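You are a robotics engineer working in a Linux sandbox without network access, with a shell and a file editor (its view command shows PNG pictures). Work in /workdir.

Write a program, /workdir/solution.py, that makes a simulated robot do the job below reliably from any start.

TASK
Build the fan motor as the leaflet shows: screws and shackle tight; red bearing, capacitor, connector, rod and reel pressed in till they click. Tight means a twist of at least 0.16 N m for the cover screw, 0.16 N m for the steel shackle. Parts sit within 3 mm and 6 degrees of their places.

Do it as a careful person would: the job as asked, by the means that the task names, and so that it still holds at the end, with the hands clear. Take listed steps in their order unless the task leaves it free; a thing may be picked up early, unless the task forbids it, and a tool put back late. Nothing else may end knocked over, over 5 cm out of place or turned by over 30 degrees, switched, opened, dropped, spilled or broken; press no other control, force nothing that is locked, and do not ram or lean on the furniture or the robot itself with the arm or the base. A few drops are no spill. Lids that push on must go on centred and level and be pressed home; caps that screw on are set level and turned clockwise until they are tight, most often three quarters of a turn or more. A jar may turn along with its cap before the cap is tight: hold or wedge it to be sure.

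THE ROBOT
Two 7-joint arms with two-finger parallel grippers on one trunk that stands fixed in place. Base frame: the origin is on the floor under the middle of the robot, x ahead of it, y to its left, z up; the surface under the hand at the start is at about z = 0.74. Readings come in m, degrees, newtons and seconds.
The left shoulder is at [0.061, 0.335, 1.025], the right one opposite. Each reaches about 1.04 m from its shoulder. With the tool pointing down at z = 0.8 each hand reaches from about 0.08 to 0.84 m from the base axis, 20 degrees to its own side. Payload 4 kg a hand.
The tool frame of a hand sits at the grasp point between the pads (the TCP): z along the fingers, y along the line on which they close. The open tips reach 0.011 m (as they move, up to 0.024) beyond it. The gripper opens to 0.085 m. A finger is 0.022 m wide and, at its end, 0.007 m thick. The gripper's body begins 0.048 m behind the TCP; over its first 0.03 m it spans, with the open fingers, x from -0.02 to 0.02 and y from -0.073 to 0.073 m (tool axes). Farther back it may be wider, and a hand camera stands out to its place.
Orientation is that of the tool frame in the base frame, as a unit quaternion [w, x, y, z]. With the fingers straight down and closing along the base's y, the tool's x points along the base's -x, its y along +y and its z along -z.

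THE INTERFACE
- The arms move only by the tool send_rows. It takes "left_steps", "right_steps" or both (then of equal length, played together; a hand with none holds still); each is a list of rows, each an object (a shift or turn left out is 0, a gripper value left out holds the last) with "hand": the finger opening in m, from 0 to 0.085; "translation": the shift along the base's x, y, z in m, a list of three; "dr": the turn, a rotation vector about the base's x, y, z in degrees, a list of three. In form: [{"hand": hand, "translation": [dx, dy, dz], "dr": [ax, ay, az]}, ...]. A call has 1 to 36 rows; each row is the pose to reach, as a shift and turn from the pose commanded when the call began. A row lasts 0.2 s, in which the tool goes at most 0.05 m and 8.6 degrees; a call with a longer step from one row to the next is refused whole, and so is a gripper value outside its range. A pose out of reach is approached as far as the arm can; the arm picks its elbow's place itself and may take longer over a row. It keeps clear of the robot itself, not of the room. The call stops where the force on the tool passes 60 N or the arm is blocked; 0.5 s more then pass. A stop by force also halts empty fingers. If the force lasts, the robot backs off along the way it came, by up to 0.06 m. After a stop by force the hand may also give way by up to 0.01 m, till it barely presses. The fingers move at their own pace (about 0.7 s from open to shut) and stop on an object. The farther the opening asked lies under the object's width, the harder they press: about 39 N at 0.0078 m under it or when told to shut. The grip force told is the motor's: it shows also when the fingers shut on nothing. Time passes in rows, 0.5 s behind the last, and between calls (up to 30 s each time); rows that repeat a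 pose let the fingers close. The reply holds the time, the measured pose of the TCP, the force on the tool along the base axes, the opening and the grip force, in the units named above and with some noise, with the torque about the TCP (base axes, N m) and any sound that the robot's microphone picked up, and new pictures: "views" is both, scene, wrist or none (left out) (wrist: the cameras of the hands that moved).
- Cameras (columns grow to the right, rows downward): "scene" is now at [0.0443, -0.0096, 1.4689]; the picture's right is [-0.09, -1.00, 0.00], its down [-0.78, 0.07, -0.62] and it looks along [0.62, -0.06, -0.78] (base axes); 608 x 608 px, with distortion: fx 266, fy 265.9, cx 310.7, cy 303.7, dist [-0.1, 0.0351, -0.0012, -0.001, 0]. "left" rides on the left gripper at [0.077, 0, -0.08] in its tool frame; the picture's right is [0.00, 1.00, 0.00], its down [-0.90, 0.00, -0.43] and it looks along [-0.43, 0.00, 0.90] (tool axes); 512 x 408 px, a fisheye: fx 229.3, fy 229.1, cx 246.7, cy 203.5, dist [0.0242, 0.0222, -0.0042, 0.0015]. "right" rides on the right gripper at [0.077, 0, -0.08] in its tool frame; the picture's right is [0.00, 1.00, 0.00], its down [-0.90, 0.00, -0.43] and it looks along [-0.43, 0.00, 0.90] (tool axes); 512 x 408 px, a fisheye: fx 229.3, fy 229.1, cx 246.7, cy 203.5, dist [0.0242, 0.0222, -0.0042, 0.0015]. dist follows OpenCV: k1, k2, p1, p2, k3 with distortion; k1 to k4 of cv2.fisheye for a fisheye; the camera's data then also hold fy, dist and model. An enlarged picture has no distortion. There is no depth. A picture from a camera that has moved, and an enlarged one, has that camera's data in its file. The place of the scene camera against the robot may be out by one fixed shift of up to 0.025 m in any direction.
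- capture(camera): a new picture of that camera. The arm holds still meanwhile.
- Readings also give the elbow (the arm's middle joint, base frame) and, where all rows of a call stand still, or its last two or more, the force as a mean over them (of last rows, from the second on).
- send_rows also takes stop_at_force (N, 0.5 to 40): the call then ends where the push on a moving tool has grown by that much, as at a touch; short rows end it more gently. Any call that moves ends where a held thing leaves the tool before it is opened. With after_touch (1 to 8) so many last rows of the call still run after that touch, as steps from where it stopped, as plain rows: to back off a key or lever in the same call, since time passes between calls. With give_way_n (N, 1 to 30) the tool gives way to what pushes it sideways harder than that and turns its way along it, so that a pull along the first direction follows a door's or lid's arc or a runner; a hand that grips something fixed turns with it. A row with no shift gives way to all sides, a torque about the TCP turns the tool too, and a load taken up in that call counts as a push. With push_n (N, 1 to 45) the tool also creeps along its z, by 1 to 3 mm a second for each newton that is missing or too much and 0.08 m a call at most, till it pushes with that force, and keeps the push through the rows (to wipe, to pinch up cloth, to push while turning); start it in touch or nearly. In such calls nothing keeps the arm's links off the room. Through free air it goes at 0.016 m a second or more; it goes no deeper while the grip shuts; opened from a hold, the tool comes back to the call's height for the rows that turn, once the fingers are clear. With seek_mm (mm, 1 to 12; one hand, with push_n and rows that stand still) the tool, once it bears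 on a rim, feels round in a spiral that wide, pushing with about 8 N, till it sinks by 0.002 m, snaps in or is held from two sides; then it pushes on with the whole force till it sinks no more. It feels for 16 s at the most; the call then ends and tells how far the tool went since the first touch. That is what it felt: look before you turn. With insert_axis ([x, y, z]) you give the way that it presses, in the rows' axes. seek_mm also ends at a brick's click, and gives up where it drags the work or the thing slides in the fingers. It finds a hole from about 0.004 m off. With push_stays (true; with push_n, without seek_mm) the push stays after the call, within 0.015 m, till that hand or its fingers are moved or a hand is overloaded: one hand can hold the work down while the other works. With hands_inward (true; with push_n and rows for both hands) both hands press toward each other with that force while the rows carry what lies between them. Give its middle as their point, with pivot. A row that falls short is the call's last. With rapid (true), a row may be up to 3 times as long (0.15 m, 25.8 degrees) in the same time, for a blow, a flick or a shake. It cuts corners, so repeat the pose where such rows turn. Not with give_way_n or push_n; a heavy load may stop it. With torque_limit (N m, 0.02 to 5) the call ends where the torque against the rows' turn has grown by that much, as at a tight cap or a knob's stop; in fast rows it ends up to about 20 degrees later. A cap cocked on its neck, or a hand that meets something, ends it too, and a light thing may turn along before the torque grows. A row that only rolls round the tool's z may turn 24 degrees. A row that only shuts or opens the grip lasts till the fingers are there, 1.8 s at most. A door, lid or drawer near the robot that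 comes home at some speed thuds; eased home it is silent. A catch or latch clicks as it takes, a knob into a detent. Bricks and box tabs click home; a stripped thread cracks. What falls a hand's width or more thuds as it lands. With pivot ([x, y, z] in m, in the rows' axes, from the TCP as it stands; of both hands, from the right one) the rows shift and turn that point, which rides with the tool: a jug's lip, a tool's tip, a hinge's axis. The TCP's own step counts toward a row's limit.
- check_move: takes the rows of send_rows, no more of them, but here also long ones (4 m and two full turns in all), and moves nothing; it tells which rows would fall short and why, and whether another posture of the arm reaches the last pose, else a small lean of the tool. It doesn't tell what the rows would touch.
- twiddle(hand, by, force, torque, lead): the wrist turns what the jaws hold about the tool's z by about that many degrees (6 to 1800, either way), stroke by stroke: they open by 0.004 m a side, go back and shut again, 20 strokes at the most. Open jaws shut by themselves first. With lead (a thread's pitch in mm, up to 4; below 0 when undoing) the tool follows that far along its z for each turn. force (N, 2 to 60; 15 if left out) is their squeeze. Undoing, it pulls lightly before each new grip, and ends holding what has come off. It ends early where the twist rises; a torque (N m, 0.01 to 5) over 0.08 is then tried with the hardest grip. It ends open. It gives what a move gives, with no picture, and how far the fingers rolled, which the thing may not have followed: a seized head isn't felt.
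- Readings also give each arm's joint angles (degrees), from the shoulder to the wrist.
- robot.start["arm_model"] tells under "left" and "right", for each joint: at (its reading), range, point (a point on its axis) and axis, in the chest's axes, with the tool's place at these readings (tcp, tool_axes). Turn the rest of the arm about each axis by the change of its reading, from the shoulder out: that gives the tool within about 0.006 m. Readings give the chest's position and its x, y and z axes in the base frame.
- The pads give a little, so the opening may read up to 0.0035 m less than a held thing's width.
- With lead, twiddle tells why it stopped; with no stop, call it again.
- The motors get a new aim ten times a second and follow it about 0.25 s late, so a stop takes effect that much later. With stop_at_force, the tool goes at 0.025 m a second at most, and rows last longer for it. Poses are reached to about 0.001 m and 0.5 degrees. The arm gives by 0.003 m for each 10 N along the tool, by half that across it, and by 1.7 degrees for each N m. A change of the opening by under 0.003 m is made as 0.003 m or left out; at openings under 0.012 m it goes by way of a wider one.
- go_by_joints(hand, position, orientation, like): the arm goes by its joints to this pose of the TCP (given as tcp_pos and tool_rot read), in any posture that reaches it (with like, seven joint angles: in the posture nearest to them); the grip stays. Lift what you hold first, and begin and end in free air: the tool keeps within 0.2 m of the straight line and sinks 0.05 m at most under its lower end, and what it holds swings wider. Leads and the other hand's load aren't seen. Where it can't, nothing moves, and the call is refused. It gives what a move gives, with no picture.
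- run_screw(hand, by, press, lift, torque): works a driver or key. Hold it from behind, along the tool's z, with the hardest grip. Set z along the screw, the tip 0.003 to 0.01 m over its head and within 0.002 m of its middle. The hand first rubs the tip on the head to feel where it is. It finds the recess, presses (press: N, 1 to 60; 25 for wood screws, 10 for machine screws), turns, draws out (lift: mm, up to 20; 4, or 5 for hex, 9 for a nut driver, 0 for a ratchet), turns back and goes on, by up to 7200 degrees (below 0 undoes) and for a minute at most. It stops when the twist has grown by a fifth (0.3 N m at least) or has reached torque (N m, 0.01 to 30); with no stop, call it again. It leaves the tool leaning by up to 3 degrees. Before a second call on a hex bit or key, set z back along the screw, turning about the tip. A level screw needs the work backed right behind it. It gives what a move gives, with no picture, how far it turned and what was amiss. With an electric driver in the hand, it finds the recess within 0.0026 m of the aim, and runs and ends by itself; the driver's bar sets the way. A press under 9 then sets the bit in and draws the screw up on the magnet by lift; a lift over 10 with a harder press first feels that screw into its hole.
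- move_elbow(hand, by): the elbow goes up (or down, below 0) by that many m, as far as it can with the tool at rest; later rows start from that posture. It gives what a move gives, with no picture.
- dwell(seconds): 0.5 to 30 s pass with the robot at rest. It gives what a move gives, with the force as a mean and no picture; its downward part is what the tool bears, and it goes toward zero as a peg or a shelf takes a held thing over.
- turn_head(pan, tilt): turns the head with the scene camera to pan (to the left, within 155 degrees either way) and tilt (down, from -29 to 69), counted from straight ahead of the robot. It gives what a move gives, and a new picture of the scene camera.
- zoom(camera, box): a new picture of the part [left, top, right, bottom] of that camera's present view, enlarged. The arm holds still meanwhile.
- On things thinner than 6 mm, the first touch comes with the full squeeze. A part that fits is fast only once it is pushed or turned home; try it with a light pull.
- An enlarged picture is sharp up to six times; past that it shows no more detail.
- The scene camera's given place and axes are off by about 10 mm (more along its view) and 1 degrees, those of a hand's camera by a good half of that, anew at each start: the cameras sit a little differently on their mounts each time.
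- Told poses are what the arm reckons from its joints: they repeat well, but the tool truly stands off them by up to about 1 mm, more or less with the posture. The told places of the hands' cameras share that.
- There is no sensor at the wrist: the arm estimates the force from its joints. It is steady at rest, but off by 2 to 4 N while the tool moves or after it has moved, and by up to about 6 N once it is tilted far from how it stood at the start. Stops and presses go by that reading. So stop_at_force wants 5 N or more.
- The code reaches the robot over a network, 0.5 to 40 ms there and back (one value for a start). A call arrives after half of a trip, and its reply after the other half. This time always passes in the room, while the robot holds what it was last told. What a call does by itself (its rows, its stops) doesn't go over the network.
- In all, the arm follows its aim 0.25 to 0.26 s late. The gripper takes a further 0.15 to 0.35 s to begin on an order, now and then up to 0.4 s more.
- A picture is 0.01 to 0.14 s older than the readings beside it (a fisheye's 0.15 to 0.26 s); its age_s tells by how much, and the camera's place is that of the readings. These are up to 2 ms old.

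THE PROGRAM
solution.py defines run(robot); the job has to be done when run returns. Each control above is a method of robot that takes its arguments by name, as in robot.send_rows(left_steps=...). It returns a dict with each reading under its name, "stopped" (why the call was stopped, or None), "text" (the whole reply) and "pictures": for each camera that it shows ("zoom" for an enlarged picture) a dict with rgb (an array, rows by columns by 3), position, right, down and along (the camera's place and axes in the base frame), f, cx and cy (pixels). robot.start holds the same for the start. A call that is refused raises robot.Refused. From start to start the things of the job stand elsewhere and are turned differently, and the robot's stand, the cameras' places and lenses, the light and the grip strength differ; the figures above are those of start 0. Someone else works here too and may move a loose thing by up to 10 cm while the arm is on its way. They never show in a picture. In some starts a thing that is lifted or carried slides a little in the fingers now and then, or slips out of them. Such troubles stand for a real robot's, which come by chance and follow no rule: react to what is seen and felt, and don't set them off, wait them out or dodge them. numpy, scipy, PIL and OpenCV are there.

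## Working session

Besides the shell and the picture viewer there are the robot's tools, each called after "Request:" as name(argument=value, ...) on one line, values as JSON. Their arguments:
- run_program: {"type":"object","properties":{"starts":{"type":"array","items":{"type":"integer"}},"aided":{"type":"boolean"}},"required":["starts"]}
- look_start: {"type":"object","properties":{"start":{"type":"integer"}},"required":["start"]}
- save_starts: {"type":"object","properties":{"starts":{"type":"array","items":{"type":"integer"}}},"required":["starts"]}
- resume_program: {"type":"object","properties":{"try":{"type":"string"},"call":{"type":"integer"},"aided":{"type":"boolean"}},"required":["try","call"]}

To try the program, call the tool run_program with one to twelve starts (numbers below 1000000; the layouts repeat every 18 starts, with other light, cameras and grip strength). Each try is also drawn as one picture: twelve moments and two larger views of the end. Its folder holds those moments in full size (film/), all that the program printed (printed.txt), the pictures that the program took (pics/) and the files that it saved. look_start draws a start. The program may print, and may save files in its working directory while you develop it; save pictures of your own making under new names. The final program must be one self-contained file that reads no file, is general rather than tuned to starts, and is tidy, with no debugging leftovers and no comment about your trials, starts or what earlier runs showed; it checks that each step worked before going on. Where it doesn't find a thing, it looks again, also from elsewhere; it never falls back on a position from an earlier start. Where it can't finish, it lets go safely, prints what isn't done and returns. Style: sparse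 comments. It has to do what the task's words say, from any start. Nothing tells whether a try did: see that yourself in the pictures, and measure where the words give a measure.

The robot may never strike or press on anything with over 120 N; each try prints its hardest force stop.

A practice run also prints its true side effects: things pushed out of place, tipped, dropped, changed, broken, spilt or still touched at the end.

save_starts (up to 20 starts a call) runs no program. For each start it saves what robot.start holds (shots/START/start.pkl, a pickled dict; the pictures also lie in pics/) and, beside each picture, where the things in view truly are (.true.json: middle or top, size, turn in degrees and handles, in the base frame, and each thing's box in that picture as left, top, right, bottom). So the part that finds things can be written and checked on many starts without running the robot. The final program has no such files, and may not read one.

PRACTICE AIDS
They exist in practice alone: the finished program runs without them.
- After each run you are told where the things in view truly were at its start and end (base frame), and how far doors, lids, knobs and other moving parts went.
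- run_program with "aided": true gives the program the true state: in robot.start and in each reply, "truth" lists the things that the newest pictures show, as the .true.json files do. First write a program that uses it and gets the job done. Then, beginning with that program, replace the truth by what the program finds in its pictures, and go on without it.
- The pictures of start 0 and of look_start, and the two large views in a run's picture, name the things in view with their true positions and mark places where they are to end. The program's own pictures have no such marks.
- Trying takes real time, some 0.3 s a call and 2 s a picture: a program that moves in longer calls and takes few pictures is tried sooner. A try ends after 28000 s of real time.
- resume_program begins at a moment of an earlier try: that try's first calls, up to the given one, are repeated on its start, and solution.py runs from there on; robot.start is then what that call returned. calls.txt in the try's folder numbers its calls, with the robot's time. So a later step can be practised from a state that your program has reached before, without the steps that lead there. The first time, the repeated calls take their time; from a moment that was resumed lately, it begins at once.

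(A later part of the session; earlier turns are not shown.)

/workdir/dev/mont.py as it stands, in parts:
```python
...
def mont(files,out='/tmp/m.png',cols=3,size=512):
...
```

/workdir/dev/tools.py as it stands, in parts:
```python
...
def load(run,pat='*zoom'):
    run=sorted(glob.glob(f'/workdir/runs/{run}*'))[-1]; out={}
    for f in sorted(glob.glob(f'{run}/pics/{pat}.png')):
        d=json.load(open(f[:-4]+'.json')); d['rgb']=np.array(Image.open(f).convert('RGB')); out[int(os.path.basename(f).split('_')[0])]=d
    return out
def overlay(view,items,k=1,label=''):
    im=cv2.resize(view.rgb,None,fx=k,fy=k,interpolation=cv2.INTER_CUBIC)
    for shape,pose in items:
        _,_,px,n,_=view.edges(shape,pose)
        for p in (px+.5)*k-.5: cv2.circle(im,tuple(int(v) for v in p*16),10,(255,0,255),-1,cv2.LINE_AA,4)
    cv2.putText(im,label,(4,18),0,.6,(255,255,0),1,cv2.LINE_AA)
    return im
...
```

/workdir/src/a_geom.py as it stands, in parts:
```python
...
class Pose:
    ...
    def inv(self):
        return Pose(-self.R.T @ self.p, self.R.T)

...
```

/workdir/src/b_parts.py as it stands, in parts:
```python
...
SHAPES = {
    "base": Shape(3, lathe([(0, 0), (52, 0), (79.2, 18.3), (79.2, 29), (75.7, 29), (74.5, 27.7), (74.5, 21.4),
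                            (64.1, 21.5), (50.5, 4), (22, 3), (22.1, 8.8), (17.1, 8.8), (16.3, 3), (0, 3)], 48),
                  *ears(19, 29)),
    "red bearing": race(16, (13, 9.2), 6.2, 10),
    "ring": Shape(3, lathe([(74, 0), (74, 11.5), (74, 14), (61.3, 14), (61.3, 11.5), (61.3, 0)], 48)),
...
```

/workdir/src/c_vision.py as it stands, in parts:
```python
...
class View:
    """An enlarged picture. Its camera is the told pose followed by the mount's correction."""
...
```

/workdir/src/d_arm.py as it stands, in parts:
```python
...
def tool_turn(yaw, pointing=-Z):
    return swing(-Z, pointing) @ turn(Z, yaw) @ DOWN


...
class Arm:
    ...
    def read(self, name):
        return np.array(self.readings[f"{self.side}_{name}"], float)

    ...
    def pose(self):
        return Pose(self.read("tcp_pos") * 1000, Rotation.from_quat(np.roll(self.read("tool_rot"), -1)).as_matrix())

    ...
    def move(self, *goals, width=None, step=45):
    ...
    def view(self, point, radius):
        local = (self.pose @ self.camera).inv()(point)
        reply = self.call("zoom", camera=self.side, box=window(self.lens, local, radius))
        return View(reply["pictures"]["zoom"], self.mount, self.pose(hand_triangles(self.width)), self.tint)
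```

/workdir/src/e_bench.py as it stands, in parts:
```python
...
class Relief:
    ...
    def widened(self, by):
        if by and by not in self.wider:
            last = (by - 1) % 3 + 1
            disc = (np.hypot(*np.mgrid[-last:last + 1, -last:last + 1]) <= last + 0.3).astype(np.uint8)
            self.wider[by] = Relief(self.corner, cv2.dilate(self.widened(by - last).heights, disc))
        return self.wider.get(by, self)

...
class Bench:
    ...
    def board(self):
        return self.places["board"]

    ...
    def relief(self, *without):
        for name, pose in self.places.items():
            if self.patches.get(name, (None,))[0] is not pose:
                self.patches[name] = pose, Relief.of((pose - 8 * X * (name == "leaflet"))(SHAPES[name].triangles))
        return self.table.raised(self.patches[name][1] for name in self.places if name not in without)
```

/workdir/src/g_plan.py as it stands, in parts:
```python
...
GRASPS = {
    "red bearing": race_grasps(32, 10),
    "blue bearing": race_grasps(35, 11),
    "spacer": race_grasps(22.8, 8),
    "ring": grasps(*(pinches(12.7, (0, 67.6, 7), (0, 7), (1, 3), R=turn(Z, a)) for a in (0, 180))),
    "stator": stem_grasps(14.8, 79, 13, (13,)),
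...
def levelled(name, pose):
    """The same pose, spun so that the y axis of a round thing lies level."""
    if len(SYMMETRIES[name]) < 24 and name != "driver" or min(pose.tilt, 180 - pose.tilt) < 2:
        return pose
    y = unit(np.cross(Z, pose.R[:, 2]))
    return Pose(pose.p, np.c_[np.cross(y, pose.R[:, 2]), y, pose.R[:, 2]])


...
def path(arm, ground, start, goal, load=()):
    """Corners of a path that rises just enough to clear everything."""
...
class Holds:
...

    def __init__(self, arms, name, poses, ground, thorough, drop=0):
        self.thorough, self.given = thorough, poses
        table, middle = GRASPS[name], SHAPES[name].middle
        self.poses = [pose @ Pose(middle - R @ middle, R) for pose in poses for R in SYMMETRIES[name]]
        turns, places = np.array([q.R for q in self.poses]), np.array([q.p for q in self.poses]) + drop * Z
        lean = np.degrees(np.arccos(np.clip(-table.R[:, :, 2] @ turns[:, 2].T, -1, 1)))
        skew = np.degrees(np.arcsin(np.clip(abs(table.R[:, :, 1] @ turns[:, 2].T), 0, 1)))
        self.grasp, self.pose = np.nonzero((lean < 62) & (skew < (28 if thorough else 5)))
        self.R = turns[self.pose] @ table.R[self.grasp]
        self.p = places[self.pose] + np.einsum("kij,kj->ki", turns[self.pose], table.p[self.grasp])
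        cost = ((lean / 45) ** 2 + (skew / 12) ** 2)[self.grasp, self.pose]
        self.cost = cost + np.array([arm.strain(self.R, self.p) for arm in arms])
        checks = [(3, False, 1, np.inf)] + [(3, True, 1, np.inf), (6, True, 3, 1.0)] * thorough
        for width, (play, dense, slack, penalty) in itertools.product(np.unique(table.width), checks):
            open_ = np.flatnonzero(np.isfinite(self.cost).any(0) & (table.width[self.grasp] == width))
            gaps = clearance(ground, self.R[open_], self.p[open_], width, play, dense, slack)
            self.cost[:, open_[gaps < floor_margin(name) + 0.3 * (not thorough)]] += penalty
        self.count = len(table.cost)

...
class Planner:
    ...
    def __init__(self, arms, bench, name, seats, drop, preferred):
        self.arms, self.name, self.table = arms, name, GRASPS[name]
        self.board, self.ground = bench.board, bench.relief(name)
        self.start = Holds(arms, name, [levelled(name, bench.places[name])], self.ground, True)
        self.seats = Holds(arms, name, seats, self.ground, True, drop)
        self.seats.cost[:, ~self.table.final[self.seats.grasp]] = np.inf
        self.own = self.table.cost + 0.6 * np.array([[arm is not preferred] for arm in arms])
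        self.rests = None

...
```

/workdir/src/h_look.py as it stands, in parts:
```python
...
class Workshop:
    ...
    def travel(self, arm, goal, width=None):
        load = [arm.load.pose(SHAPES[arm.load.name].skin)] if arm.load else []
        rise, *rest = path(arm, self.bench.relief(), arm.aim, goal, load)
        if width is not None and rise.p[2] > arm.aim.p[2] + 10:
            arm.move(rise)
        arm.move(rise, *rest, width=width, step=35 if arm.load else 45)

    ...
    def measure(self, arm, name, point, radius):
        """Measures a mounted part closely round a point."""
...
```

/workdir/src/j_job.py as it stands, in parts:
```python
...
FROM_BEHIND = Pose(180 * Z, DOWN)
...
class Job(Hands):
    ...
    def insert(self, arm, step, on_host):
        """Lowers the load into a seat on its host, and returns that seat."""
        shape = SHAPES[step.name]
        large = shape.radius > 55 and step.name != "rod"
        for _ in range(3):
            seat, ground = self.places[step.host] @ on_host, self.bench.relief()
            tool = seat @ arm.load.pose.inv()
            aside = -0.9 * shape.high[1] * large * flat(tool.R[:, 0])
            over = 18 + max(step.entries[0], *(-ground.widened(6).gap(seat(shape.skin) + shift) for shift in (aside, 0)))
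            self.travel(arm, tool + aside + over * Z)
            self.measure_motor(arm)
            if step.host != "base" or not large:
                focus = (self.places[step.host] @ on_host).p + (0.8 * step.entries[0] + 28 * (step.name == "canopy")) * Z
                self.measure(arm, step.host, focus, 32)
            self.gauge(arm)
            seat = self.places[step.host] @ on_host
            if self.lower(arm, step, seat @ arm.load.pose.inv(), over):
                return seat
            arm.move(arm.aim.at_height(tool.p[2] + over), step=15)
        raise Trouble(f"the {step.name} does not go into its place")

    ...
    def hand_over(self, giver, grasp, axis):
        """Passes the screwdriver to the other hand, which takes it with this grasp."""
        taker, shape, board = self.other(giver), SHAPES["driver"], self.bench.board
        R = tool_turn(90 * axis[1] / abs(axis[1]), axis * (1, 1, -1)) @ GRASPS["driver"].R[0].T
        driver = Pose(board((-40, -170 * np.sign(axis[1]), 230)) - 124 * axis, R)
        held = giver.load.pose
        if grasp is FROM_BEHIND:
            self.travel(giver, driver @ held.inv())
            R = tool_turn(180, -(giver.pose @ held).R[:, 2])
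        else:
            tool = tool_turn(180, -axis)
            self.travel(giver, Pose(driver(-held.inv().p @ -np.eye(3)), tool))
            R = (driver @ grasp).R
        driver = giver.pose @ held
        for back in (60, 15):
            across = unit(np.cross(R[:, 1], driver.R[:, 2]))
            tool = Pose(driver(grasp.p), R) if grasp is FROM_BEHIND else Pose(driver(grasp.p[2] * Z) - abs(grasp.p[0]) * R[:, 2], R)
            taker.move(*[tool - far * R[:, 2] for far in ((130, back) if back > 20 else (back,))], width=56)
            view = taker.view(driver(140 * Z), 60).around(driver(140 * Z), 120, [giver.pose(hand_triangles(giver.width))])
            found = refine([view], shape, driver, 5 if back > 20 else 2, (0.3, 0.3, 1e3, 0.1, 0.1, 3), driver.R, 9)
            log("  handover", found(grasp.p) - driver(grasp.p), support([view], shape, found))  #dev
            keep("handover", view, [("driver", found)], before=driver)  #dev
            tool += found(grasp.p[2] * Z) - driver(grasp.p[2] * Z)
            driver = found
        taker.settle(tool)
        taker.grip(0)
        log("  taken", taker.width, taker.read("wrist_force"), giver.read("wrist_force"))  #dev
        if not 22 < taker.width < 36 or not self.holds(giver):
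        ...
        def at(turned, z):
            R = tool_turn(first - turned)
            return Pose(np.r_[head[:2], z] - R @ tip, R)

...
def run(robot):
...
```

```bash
        fits = [refine(views, shape, driver - slid * Z, 4, (0.02, 0.02, 1e3, 0.3, 0.3, 0.3), driver.R, 8) for slid in (0, 6, 12)]
        found = max(fits, key=lambda pose: support(views, shape, pose))
        arm.load = arm.load._replace(pose=arm.pose.inv() @ found, pictured=arm.pose.inv() @ found)
        log("  tip", arm.load.pose.p, found.tilt, support(views, shape, found))  #dev
        [keep("tip", v, [("driver", found)], before=driver) for v in views]  #dev
        self.measure_motor(arm)
        self.measure(arm, name, self.places[name](14 * Z), 20)
        return self.places[name](SHAPES[name].high[2] * Z)

    def drive(self, arm, name):
        """Turns a screw in, stroke by stroke; False if the bit needs setting in anew."""
        head = self.aim_driver(arm, name)
        tip = arm.load.pose.p
        first = tool_yaw(arm.pose.R) + 136 - arm.roll

        def at(turned, z):
            R = tool_turn(first - turned)
            return Pose(np.r_[head[:2], z] - R @ tip, R)

        arm.move(at(0, head[2] + 8))
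        arm.settle(at(0, head[2] + 3))
        arm.feel(at(0, head[2] - 5), 5)
        depths = [arm.pose(tip)[2]]
        log("  on head", arm.pose(tip) - head, arm.roll, arm.read("wrist_force"))  #dev
        arm.move(arm.aim + 4 * Z)
        arm.settle(at(0, depths[0] + 3), lift=0.5)
        rest, tight = arm.twist(), False
        while len(depths) < 5 or depths[-1] < depths[-4] - 0.8:
            z = min(depths) - 4.5
            arm.send([at(0, z + above) for above in (4, 2, 0, 0)])
            stopped = arm.send([at(22.7 * k, z - 0.05 * k) for k in range(1, 13)], torque_limit=0.2)["stopped"]
            depths.append(arm.pose(tip)[2])
            log("  stroke", arm.pose(tip) - head, arm.read("wrist_force"), arm.read("torque")[2] - rest, arm.roll, stopped and stopped[:60], *told(self, name, self.places[name]))  #dev
            if stopped:
                tight = self.holds(arm) and self.turn_till_tight(arm, head, rest)
                arm.send([arm.aim.turned(turn(Z, 6), head)])
                break
            above = depths[-1] + 5.5
            arm.send([at(272.4, above - 3)] + [at(22.7 * k, above) for k in range(12, -1, -1)])
        arm.move(arm.aim + 25 * Z, step=15)
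        cover = self.places["cover"]
        lowest = cover.p[2] + EARS[0].p[2] - SCREW_TRAVEL
        self.places[name] = self.places[name].at_height(max(lowest, self.places[name].p[2] - depths[0] + depths[-1] + 1))
        log("  driven", tight, depths[-1] - cover.p[2])  #dev
        return tight and depths[-1] < lowest + SHAPES[name].high[2]

    def tighten_screws(self):
        self.locate("driver")
        home = levelled("driver", self.places["driver"])
        self.driver_home = self.driver_home or home
        plan = Planner(self.arms, self.bench, "driver", [self.driver_home], 0, self.arms[1]).plan(self.make_ready, 0)
        self.pick(plan)
        if self.untight:
            axis = unit((0, -plan.arm.sign, 1))
            arm = self.hand_over(plan.arm, FROM_BEHIND, axis)
            for name in list(self.untight):
                if any(self.drive(arm, name) for _ in range(4)):
                    self.untight.remove(name)
            self.hand_over(arm, plan.grasp, axis)
        self.put_down(plan.arm, plan.target)
        return not self.untight

    def build(self):
        self.driver_home, self.untight = None, list(SCREWS)
        self.begin()
        for step in LOWER_STEPS:
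            self.attempt(f"fitting the {step.name}", lambda: self.mount(step), 9)
        self.attempt("tightening the screws", self.tighten_screws, 3)
        for step in UPPER_STEPS:
            self.attempt(f"fitting the {step.name}", lambda: self.mount(step), 9)


def run(robot):
    job = Job(robot)
    try:
        job.build()
        print("The fan motor is built.")
    except Trouble as trouble:
        missing = [step.name for step in LOWER_STEPS + UPPER_STEPS if step.name not in job.mounted]
        print(f"Giving up: {trouble}. Not fitted: {', '.join(missing)}. Not tight: {', '.join(job.untight) or 'nothing'}.")
    if job.bench:
        job.clear_hands()
        for arm in job.arms:
            with contextlib.suppress(Trouble):
                job.park(arm)
E
cat > dev/devlog.py <<'E'
import pickle, time, traceback, os
_T0=time.time(); _STATE={'t':0,'n':0,'calls':0,'truth':[]}
np.set_printoptions(precision=1,suppress=True,linewidth=250)
_NAMES={'green connector':'connector','steel shackle':'shackle','top motor cover':'cover','rotor ring':'ring','white bracket':'bracket','cross screwdriver':'driver','yellow capacitor':'capacitor','short down rod':'rod','brown canopy':'canopy','copper stator':'stator','blue bearing':'blue bearing','cover screw':'screw','red bearing':'red bearing','brass spacer':'spacer','rubber reel':'reel'}
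def log(*a):
    with open('log.txt','a') as f: print(f"{_STATE['t']:.0f}s c{_STATE['calls']} k{_STATE['n']}",*[f'{x:.2f}' if isinstance(x,(float,np.floating)) else x for x in a],file=f)
def log_call(arm,name,arguments,reply):
    _STATE['t']=reply.get('t',_STATE['t']); _STATE['calls']+=1
    T=reply.get('truth')
    if T: _STATE['truth']=T if isinstance(T,list) else T.get('things',[])
    for l in reply['text'].splitlines():
        if l.startswith('heard'): log('   ',l)
    if name=='check_move' and 'every row is in reach' not in reply['text']: log('    check',arm.side,reply['text'][:200].replace('\n',' '))
    if reply.get('stopped') and not {'stop_at_force','torque_limit','seek_mm'}&set(arguments): log('    STOP',reply['stopped'])
def told(job,name,pose=None,host=None):
    pose=pose or job.places.get(name)
    if pose is None: return ('none',)
    S=SHAPES[name]; c=pose((S.low+S.high)/2); T=[t for t in _STATE['truth'] if _NAMES.get(t['name'])==name.rstrip(' 123')]
    out=[c,'t%.0f'%pose.tilt]
    if T:
        t=min(T,key=lambda t:norm(np.array(t['centre'])*1000-c)); out+=['err',c-np.array(t['centre'])*1000,'T t%s y%s z%.0f'%(t['tilt'],t['yaw'],t['foot_top_z'][0]*1000)]
    return out
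def _plain(x):
    if isinstance(x,Pose): return ('P',x.p,x.R)
    if isinstance(x,dict): return {k:_plain(v) for k,v in x.items()}
    if isinstance(x,(list,tuple)): return [_plain(v) for v in x]
    return x
def keep(tag,view,items,**k):
    _STATE['n']+=1
    d=dict(tag=tag,jpg=cv2.imencode('.png',view.rgb)[1],camera=view.camera,f=view.f,centre=view.centre,tint=view.tint,hand=view.hand.astype(np.float32),blockers=view.blockers.astype(np.float32),items=items,**k)
    pickle.dump(_plain(d),open(f"k{_STATE['n']:03d}.pkl",'wb'))
E
cat > dev/build.py <<'E'
import glob,sys,re
mode=sys.argv[1] if len(sys.argv)>1 else 'dev'
parts=[open(f).read() for f in sorted(glob.glob('/workdir/src/*.py'))]
s='\n\n'.join(parts)
if mode=='final':
    s=''.join(l for l in s.splitlines(True) if not l.rstrip().endswith('#dev'))
else:
    s+='\n\n'+open('/workdir/dev/devlog.py').read()
    for extra in sys.argv[2:]: s+='\n\n'+open(extra).read()
open('/workdir/solution.py','w').write(s); compile(s,'solution.py','exec'); print(len(s.splitlines()),'lines')
E
cat > /tmp/p1.py <<'E'
import sys; sys.path.insert(0,'dev')
from tools import *
exec(open('dev/devlog.py').read().replace("open('log.txt','a')","open('/tmp/log.txt','a')"))
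class Fake:
    start=pickle.load(open('shots/3/start.pkl','rb'))
Arm.reaches=lambda s,g:True
print({k:len(g.cost) for k,g in GRASPS.items()})
for r in sys.argv[1:]:
    K,T,B,wide,tiles=setup([x for x in RUNS if x.endswith(r)][0]); F=Finder(B); J=Job(Fake); J.bench=B; J.places=B.places
    for a in J.arms: a.aim=a.park; a.readings[a.side+'_joint angles']=[0]*7
    B.places['leaflet']=B.board@Pose((228,0,-12))
    for name in LOOKS: F.find(wide+tiles,name)
    print('==',r,B.board.p)
    for st in LOWER_STEPS+UPPER_STEPS:
        n=st.name
        for hop in range(4):
            if n not in B.places: print(n,'missing'); break
            t=time.time()
            try: pl=Planner(J.arms,B,n,J.seats(st),st.drop,J.arm_for(B.places[n].p)).plan(lambda a:0,st.entries[0])
            except Trouble as e: print(n,e); break
            a,b=pl.start@pl.grasp,pl.target@pl.grasp; u=a.inv()(pl.start(SHAPES[n].middle if n not in SCREWS else 13.5*Z))
            f=lambda q:'%.0f%s'%(angle(q.R[:,2],-Z),'u' if q.R[2,0]>0.02 else 'd' if q.R[2,0]<-.02 else '')
            if not pl.final or hop or f(a)!='0' or f(b)!='0' or r==sys.argv[1]: print(' ',n,'t%.0f'%pl.start.tilt,pl.arm.side[0],'w',pl.width,f(a),f(b),'u%.1f w%.1f'%(u[0],finger_tip(pl.width)-u[2]),'final' if pl.final else 't%.0f %s'%(pl.target.tilt,(pl.target.p-B.board.p).round()),'%.1fs'%(time.time()-t))
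            B.places[n]=pl.target
            if pl.final: break
        B.places[n]=J.seats(st)[0] if n not in B.places or not pl.final else B.places[n]; J.mounted.append(n)
E
python3 dev/build.py && OMP_NUM_THREADS=1 python3 /tmp/p1.py 19
```

```text
2015 lines
{'red bearing': 307, 'blue bearing': 305, 'spacer': 315, 'ring': 4, 'stator': 37, 'cover': 8, 'bracket': 2, 'capacitor': 3948, 'connector': 3666, 'rod': 37, 'canopy': 37, 'shackle': 3081, 'reel': 14, 'driver': 2, 'screw 1': 5976, 'screw 2': 5976, 'screw 3': 5976}
== 19 [418.8 109.6 752.7]
  red bearing t0 l w 32 0 0 u0.0 w2.0 final 0.2s
  ring t0 l w 12.7 0 0 u0.0 w3.0 final 0.1s
  stator t0 l w 14.8 0 0 u-0.0 w-40.1 final 0.1s
  spacer t39 r w 22.8 39d 0 u4.0 w1.0 final 0.4s
  blue bearing t0 l w 35 0 0 u0.0 w3.2 final 0.6s
  cover t0 r w 48.2 0 0 u0.0 w-10.5 final 0.1s
  screw 1 t0 r w 9 0 0 u0.0 w2.6 final 3.5s
  screw 2 t80 r w 9 45d 35u u8.0 w2.0 final 1.5s
  screw 3 t80 l w 9 5d 5d u4.0 w2.6 t80 [   5. -192.    2.] 2.1s
  screw 3 t80 l w 9 50u 30d u-8.0 w3.2 final 0.9s
  bracket t0 l w 23.2 0 0 u0.0 w-1.9 final 0.1s
  connector t90 r w 18.0 0 0 u0.0 w5.0 t90 [   2. -257.    7.] 0.9s
  connector t90 r w 28.0 40d 50u u0.1 w-3.9 t0 [93. 62.  0.] 1.0s
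  connector t0 l w 28.0 0 0 u0.0 w2.2 final 0.2s
  capacitor t90 l w 36.0 10u 10u u-3.1 w5.0 t90 [  15. -281.    9.] 1.0s
  capacitor t90 r w 36.0 40d 50u u0.1 w-1.0 t0 [93. 62.  0.] 1.1s
  capacitor t0 l w 36.0 0 0 u0.0 w5.1 final 0.2s
  rod t0 r w 20.5 0 0 u-0.0 w-34.5 final 0.1s
  canopy t0 l w 35.8 0 0 u0.0 w-31.8 final 0.1s
  shackle t0 l w 29.0 0 0 u0.0 w0.5 final 0.4s
  reel t90 r w 33.4 0 0 u0.0 w4.0 final 0.1s
```

```bash
cd /workdir; python3 - <<'E'
s=open('src/j_job.py').read()
a=s.index("        R = tool_turn(90 * axis[1]"); b=s.index("            view = taker.view(driver(140")
s=s[:a]+'''        toward = np.sign(axis[1])
        sideways, lengthways = tool_turn(90 * toward, axis * (1, 1, -1)), tool_turn(180, -axis)
        driver = Pose(board((-40, -170 * toward, 230)) - 124 * axis, sideways @ GRASPS["driver"].R[0].T)
        if grasp is FROM_BEHIND:
            self.travel(giver, driver @ giver.load.pose.inv())
        else:
            self.travel(giver, Pose(driver(FROM_BEHIND.p), lengthways))
        driver, R = giver.pose @ giver.load.pose, lengthways if grasp is FROM_BEHIND else sideways
        tool = Pose(driver(grasp.p[2] * Z) - abs(grasp.p[0]) * R[:, 2], R)
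        for back, reach in ((130, 0), (55, 5), (15, 2)):
            taker.move(tool - back * R[:, 2], width=56)
            if not reach:
                continue
'''+s[b:]
s=s.replace("driver, 5 if back > 20 else 2, (0.3","driver, reach, (0.3")
s=s.replace('''                focus = (self.places[step.host] @ on_host).p + (0.8 * step.entries[0] + 28 * (step.name == "canopy")) * Z
                self.measure(arm, step.host, focus, 32)
''','''                middle = (self.places[step.host] @ on_host)(shape.middle)
                self.measure(arm, step.host, np.r_[middle[:2], self.bench.relief().widened(6).at(middle)], 32)
''')
open('src/j_job.py','w').write(s)
s=open('src/g_plan.py').read()
s=s.replace('''        cost = ((lean / 45) ** 2 + (skew / 12) ** 2)[self.grasp, self.pose]
''','''        cost = ((lean / 45) ** 2 + (skew / 12) ** 2)[self.grasp, self.pose]
        cost += camera_up * np.maximum(-self.R[:, 2, 0], 0)
''').replace("def __init__(self, arms, name, poses, ground, thorough, drop=0):","def __init__(self, arms, name, poses, ground, thorough, drop=0, camera_up=0):")
s=s.replace("[levelled(name, bench.places[name])], self.ground, True)","[levelled(name, bench.places[name])], self.ground, True, camera_up=2)")
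open('src/g_plan.py','w').write(s)
E
cat > dev/show.py <<'E'
import sys; sys.path.insert(0,'/workdir/dev')
from tools import *
def unplain(x):
    if isinstance(x,(tuple,list)) and len(x)==3 and isinstance(x[0],str) and x[0]=='P': return Pose(x[1],x[2])
    if isinstance(x,dict): return {k:unplain(v) for k,v in x.items()}
    if isinstance(x,list): return [unplain(v) for v in x]
    return x
def folder(run): return sorted(glob.glob(f'/workdir/runs/*{run}' if 'start' in run else f'/workdir/runs/{run}*'))[-1]
def K(run,n):
    e=unplain(pickle.load(open(f'{folder(run)}/k{int(n):03d}.pkl','rb'))); v=View.__new__(View)
    v.rgb=cv2.imdecode(e['jpg'],1); v.camera=v.told=e['camera']; v.f=e['f']; v.centre=e['centre']; v.tint=e['tint']; v.hand=e['hand'].astype(float); v.blockers=e['blockers'].astype(float); v.size=np.array(v.rgb.shape[1::-1]); v.slopes={}; v.votes=None
    e['v']=v; return e
if __name__=='__main__':
    cols,size=int(sys.argv[1]),int(sys.argv[2]); ims=[]
    for a in sys.argv[3:]:
        if 'start' in a: run=a; continue
        for n in (range(int(a.split('-')[0]),int(a.split('-')[1])+1) if '-' in a else [a]):
            e=K(run,n); ims.append(overlay(e['v'],[(SHAPES[m],q) for m,q in e['items']],size/max(e['v'].size),f"{run.split('start')[1]}:{n} {e['tag']}"))
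    mont(ims,cols=cols,size=size)
E
python3 dev/build.py
```

```text
2014 lines
```

Request:
run_program(starts=[3], aided=true)

```text
start 3: the program ran to its end; ended at 371 s after 231 calls; force stops 0; side effects: none; picture: runs/028_start3/film.png
truly, at the start (base frame, m): rotor ring middle [0.404, 0.21, 0.759], turned -90.0 degrees; copper stator middle [0.554, 0.09, 0.802], turned -90.0 degrees; brass spacer middle [0.414, -0.231, 0.756], turned -7.0 degrees; blue bearing middle [0.584, -0.09, 0.757], turned -90.0 degrees; top motor cover middle [0.522, -0.365, 0.769], turned -90.0 degrees; white bracket middle [0.384, 0.06, 0.763], turned -90.0 degrees; brown canopy middle [0.567, 0.315, 0.789], turned 169.0 degrees; red bearing middle [0.584, -0.025, 0.757], turned -90.0 degrees; yellow capacitor middle [0.487, -0.233, 0.76], turned 24.0 degrees; green connector middle [0.299, -0.178, 0.754], turned -180.0 degrees; short down rod middle [0.584, -0.215, 0.821], turned -90.0 degrees; steel shackle middle [0.394, -0.445, 0.777], turned -90.0 degrees; rubber reel middle [0.394, -0.39, 0.769], turned -90.0 degrees; cross screwdriver middle [0.337, -0.365, 0.767], turned -90.0 degrees; lower motor cover middle [0.427, -0.09, 0.766], turned -90.0 degrees; fan job board middle [0.469, -0.09, 0.754], turned -90.0 degrees
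truly, at the end (base frame, m): rotor ring middle [0.404, 0.21, 0.759], turned -90.0 degrees; copper stator middle [0.554, 0.09, 0.802], turned -90.0 degrees; brass spacer middle [0.414, -0.231, 0.756], turned -7.0 degrees; blue bearing middle [0.584, -0.09, 0.757], turned -90.0 degrees; top motor cover middle [0.522, -0.365, 0.769], turned -90.0 degrees; white bracket middle [0.384, 0.06, 0.763], turned -90.0 degrees; brown canopy middle [0.567, 0.315, 0.789], turned 170.0 degrees; red bearing middle [0.435, -0.088, 0.761], turned -89.0 degrees; cover screw middle [0.614, -0.13, 0.755], turned 41.0 degrees; cover screw middle [0.519, -0.491, 0.743], turned -170.0 degrees; yellow capacitor middle [0.487, -0.233, 0.76], turned 25.0 degrees; green connector middle [0.299, -0.178, 0.753], turned 180.0 degrees; short down rod middle [0.584, -0.215, 0.821], turned -90.0 degrees; steel shackle middle [0.394, -0.445, 0.777], turned -90.0 degrees; rubber reel middle [0.394, -0.39, 0.769], turned -90.0 degrees; cross screwdriver middle [0.337, -0.365, 0.767], turned -90.0 degrees
fitting the red bearing: the left arm fell short
fitting the red bearing: the right arm fell short
fitting the red bearing: the right arm fell short
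fitting the red bearing: the right arm fell short
fitting the red bearing: the right arm fell short
fitting the red bearing: the right arm fell short
fitting the red bearing: the right arm fell short
fitting the red bearing: the right arm fell short
fitting the red bearing: the right arm fell short
Giving up: fitting the red bearing did not succeed. Not fitted: red bearing, ring, stator, spacer, blue bearing, cover, screw 1, screw 2, screw 3, bracket, connector, capacitor, rod, canopy, shackle, reel. Not tight: screw 1, screw 2, screw 3.
```

```bash
cd /workdir; ls; ls runs | tail -5; wc -l src/*.py; cat runs/028_start3/log.txt | head -150
```

```text
dev
pics
runs
shots
solution.py
src
start0
027_start30
027_start31
027_start32
027_start35
028_start3
   210 src/a_geom.py
   112 src/b_parts.py
   243 src/c_vision.py
   179 src/d_arm.py
   103 src/e_bench.py
   174 src/f_find.py
   234 src/g_plan.py
   205 src/h_look.py
   134 src/i_hands.py
   369 src/j_job.py
  1963 total
31s c16 k0 calibrated left [433.9 -89.6 753. ] 0.08 1.18
56s c29 k0 calibrated right [433.2 -90.1 753. ] -0.19 1.19
64s c31 k0 leaflet [239.3 -31.4 -12.6] 15.13 0.36
95s c72 k1 found cover 1.00 [ 521.1 -365.4  770.5] t0 err [-0.9 -0.4  1.5] T t0 y-90.0 z752
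95s c72 k1 found stator 0.57 [554.2  90.3 800.2] t0 err [ 0.2  0.3 -1.8] T t0 y-90.0 z754
95s c72 k1 found canopy 0.74 [566.9 314.6 789.1] t11 err [-0.1 -0.4  0.1] T t12 y169.0 z738
95s c72 k1 found ring 1.03 [404.  210.8 760. ] t0 err [-0.   0.8  1. ] T t0 y-90.0 z752
95s c72 k1 found bracket 0.95 [384.8  60.1 762.3] t0 err [ 0.8  0.1 -0.7] T t0 y-90.0 z754
95s c72 k1 found rod 0.60 [ 584.7 -214.3  822.3] t0 err [0.7 0.7 1.3] T t0 y-90.0 z752
95s c72 k1 found driver 0.36 none
95s c72 k1 found capacitor 0.78 [ 486.5 -233.6  761.5] t90 err [-0.5 -0.6  1.5] T t90 y24.0 z752
95s c72 k1 found connector 0.62 [ 299.2 -178.5  755.3] t66 err [ 0.2 -0.5  1.3] T t67 y-180.0 z740
95s c72 k1 found red bearing 0.83 [583.8 -24.1 758. ] t0 err [-0.2  0.9  1. ] T t0 y-90.0 z752
95s c72 k1 found blue bearing 0.94 [584.  -89.3 758.5] t0 err [0.  0.7 1.5] T t0 y-90.0 z752
95s c72 k1 found spacer 0.68 [ 414.2 -231.2  757. ] t0 err [ 0.2 -0.2  1. ] T t0 y-7.0 z752
95s c72 k1 found reel 0.67 [ 393.3 -390.5  769.8] t90 err [-0.7 -0.5  0.8] T t0 y-90.0 z752
95s c72 k1 found shackle 0.76 [ 393.2 -445.3  777.9] t0 err [-0.8 -0.3  0.9] T t0 y-90.0 z752
95s c72 k1 found screw 1 0.67 [ 393.7 -299.9  761.1] t0 err [-0.3  0.1  1.1] T t0 y-90.0 z752
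95s c72 k1 found screw 2 0.49 [ 615.2 -128.6  756.7] t80 err [221.2 171.4  -3.3] T t0 y-90.0 z752
95s c72 k1 found screw 3 0.41 [ 518.7 -490.   744.7] t80 err [ 124.7 -190.   -15.3] T t0 y-90.0 z752
135s c78 k1 study red bearing True [584.  -23.7 757.8] t0 err [-0.   1.3  0.8] T t0 y-90.0 z752
135s c80 k3 plan red bearing left True 32 [-0.  0. -1.] [ 0.  0. -1.] [433.2 -90.1 757. ]
140s c82 k3   recheck red bearing 1.03 [-0.2 -0.7  0. ]
152s c89 k4   grip red bearing 31.90 32 [583.8 -24.1 780.5] [-0. -0. -1.] [583.8 -24.5 757.8] t0 err [-0.2  0.5  0.8] T t0 y-90.0 z752
152s c90 k4   held [ 0.1 -0.1 22.6] [ 0.5 -0.1 22.2] 0.33 1.70
155s c93 k5   motor [ 0.9  0.6 -0.2] 0.46 1.02
155s c94 k6   host base [-0.   0.1  0. ] 0.27 0.24
155s c95 k7   gauge 0.15 [-0.1  0.   0.3] [-0.1 -0.1  0.1] 1.56 31.90
155s c95 k8   in hand [433.2 -90.1 785.7] t0 err [0.2 0.9 0.7] T t0 y-89.0 z780
163s c99 k8   settled [0.1 0.7 8.1] [-0.1 -0.   0.1] [434.1 -88.7 769.9] t0 err [0.1 0.3 0.9] T t0 y-88.0 z764
164s c100 k8   lowered 7 [-0.1  0.7  1.4] 1.00 4.60 [-0.1 -0.3  1.2]
173s c106 k8   on top [ 0.2 -0.6  0.1]
175s c107 k8     heard: snap
175s c107 k8   pressed [ 0.2 -0.7 -1.1] [-5.6  6.9 24.3] 1
177s c108 k8 TROUBLE fitting the red bearing the left arm fell short
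189s c115 k8 study red bearing True [433.4 -91.  762.6] t0 err [-0.6 -1.   1.6] T t0 y-88.0 z756
200s c121 k10   on top [ 0.  -0.3 -1.1]
202s c122 k10   pressed [ 0.5 -0.1 -1.2] [-4.7 -3.5 24.3] 0
205s c123 k10   pressed [ 0.8 -0.1 -1.3] [-8.5 -6.4 41. ] 0
206s c124 k10 TROUBLE fitting the red bearing the right arm fell short
212s c130 k10 study red bearing True [434.5 -90.5 763. ] t2 err [-0.5 -0.5  2. ] T t0 y-88.0 z756
224s c136 k12   on top [ 0.   0.  -0.9]
227s c137 k12   pressed [ 0.   0.2 -1. ] [-4.8 -4.6 24.8] 0
229s c138 k12   pressed [ 0.   0.3 -1. ] [-8.4 -7.5 41.8] 0
230s c139 k12 TROUBLE fitting the red bearing the right arm fell short
236s c145 k12 study red bearing True [434.3 -89.7 762.9] t1 err [-0.7  0.3  1.9] T t0 y-88.0 z756
248s c151 k14   on top [ 0.   0.7 -1. ]
250s c152 k14   pressed [ 0.   0.7 -1.1] [-2.9 -4.  25. ] 0
253s c153 k14   pressed [ 0.   1.  -1.1] [-6.2 -5.7 41.8] 0
254s c154 k14 TROUBLE fitting the red bearing the right arm fell short
259s c160 k14 study red bearing True [434.6 -89.2 763. ] t1 err [-0.4 -0.2  2. ] T t0 y-88.0 z756
270s c166 k16   on top [-0.5 -0.2 -1.1]
273s c167 k16   pressed [-0.4 -0.1 -1.2] [-4.9 -3.6 25.5] 0
275s c168 k16   pressed [-0.4  0.3 -1.2] [-8.4 -6.5 42.7] 0
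277s c169 k16 TROUBLE fitting the red bearing the right arm fell short
281s c175 k16 study red bearing True [434.5 -89.  763.5] t1 err [-0.5  0.   2.5] T t0 y-88.0 z756
292s c181 k18   on top [ 0.4 -0.7 -1.1]
295s c182 k18   pressed [ 0.4 -0.5 -1.2] [-3.2 -5.6 25.3] 0
298s c183 k18   pressed [ 0.4 -0.3 -1.2] [-6.1 -8.3 40.3] 0
299s c184 k18 TROUBLE fitting the red bearing the right arm fell short
304s c190 k18 study red bearing True [434.4 -88.6 763.5] t1 err [-0.6  0.4  2.5] T t0 y-88.0 z756
315s c196 k20   on top [-0.3 -0.2 -1.1]
317s c197 k20   pressed [-0.3 -0.1 -1.2] [-3.6 -4.  25.1] 0
320s c198 k20   pressed [-0.3  0.1 -1.2] [-6.6 -7.  40.3] 0
321s c199 k20 TROUBLE fitting the red bearing the right arm fell short
326s c205 k20 study red bearing True [434.4 -88.4 763. ] t2 err [-0.6 -0.4  2. ] T t0 y-88.0 z756
335s c210 k22   on top [ 0.2 -0.4 -1.1]
337s c211 k22   pressed [ 0.3 -0.3 -1.2] [-3.5 -5.  24.6] 0
340s c212 k22   pressed [ 0.3  0.  -1.2] [-6.2 -8.6 43.8] 0
341s c213 k22 TROUBLE fitting the red bearing the right arm fell short
346s c219 k22 study red bearing True [434.6 -88.6 761.7] t1 err [-0.4 -0.6  0.7] T t0 y-89.0 z756
357s c225 k24   on top [-0.2  0.7 -0.9]
360s c226 k24   pressed [-0.2  0.7 -1. ] [-4.1 -6.2 24.1] 0
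362s c227 k24   pressed [-0.1  0.8 -1. ] [-7.7 -9.3 41.2] 0
364s c228 k24 TROUBLE fitting the red bearing the right arm fell short
```

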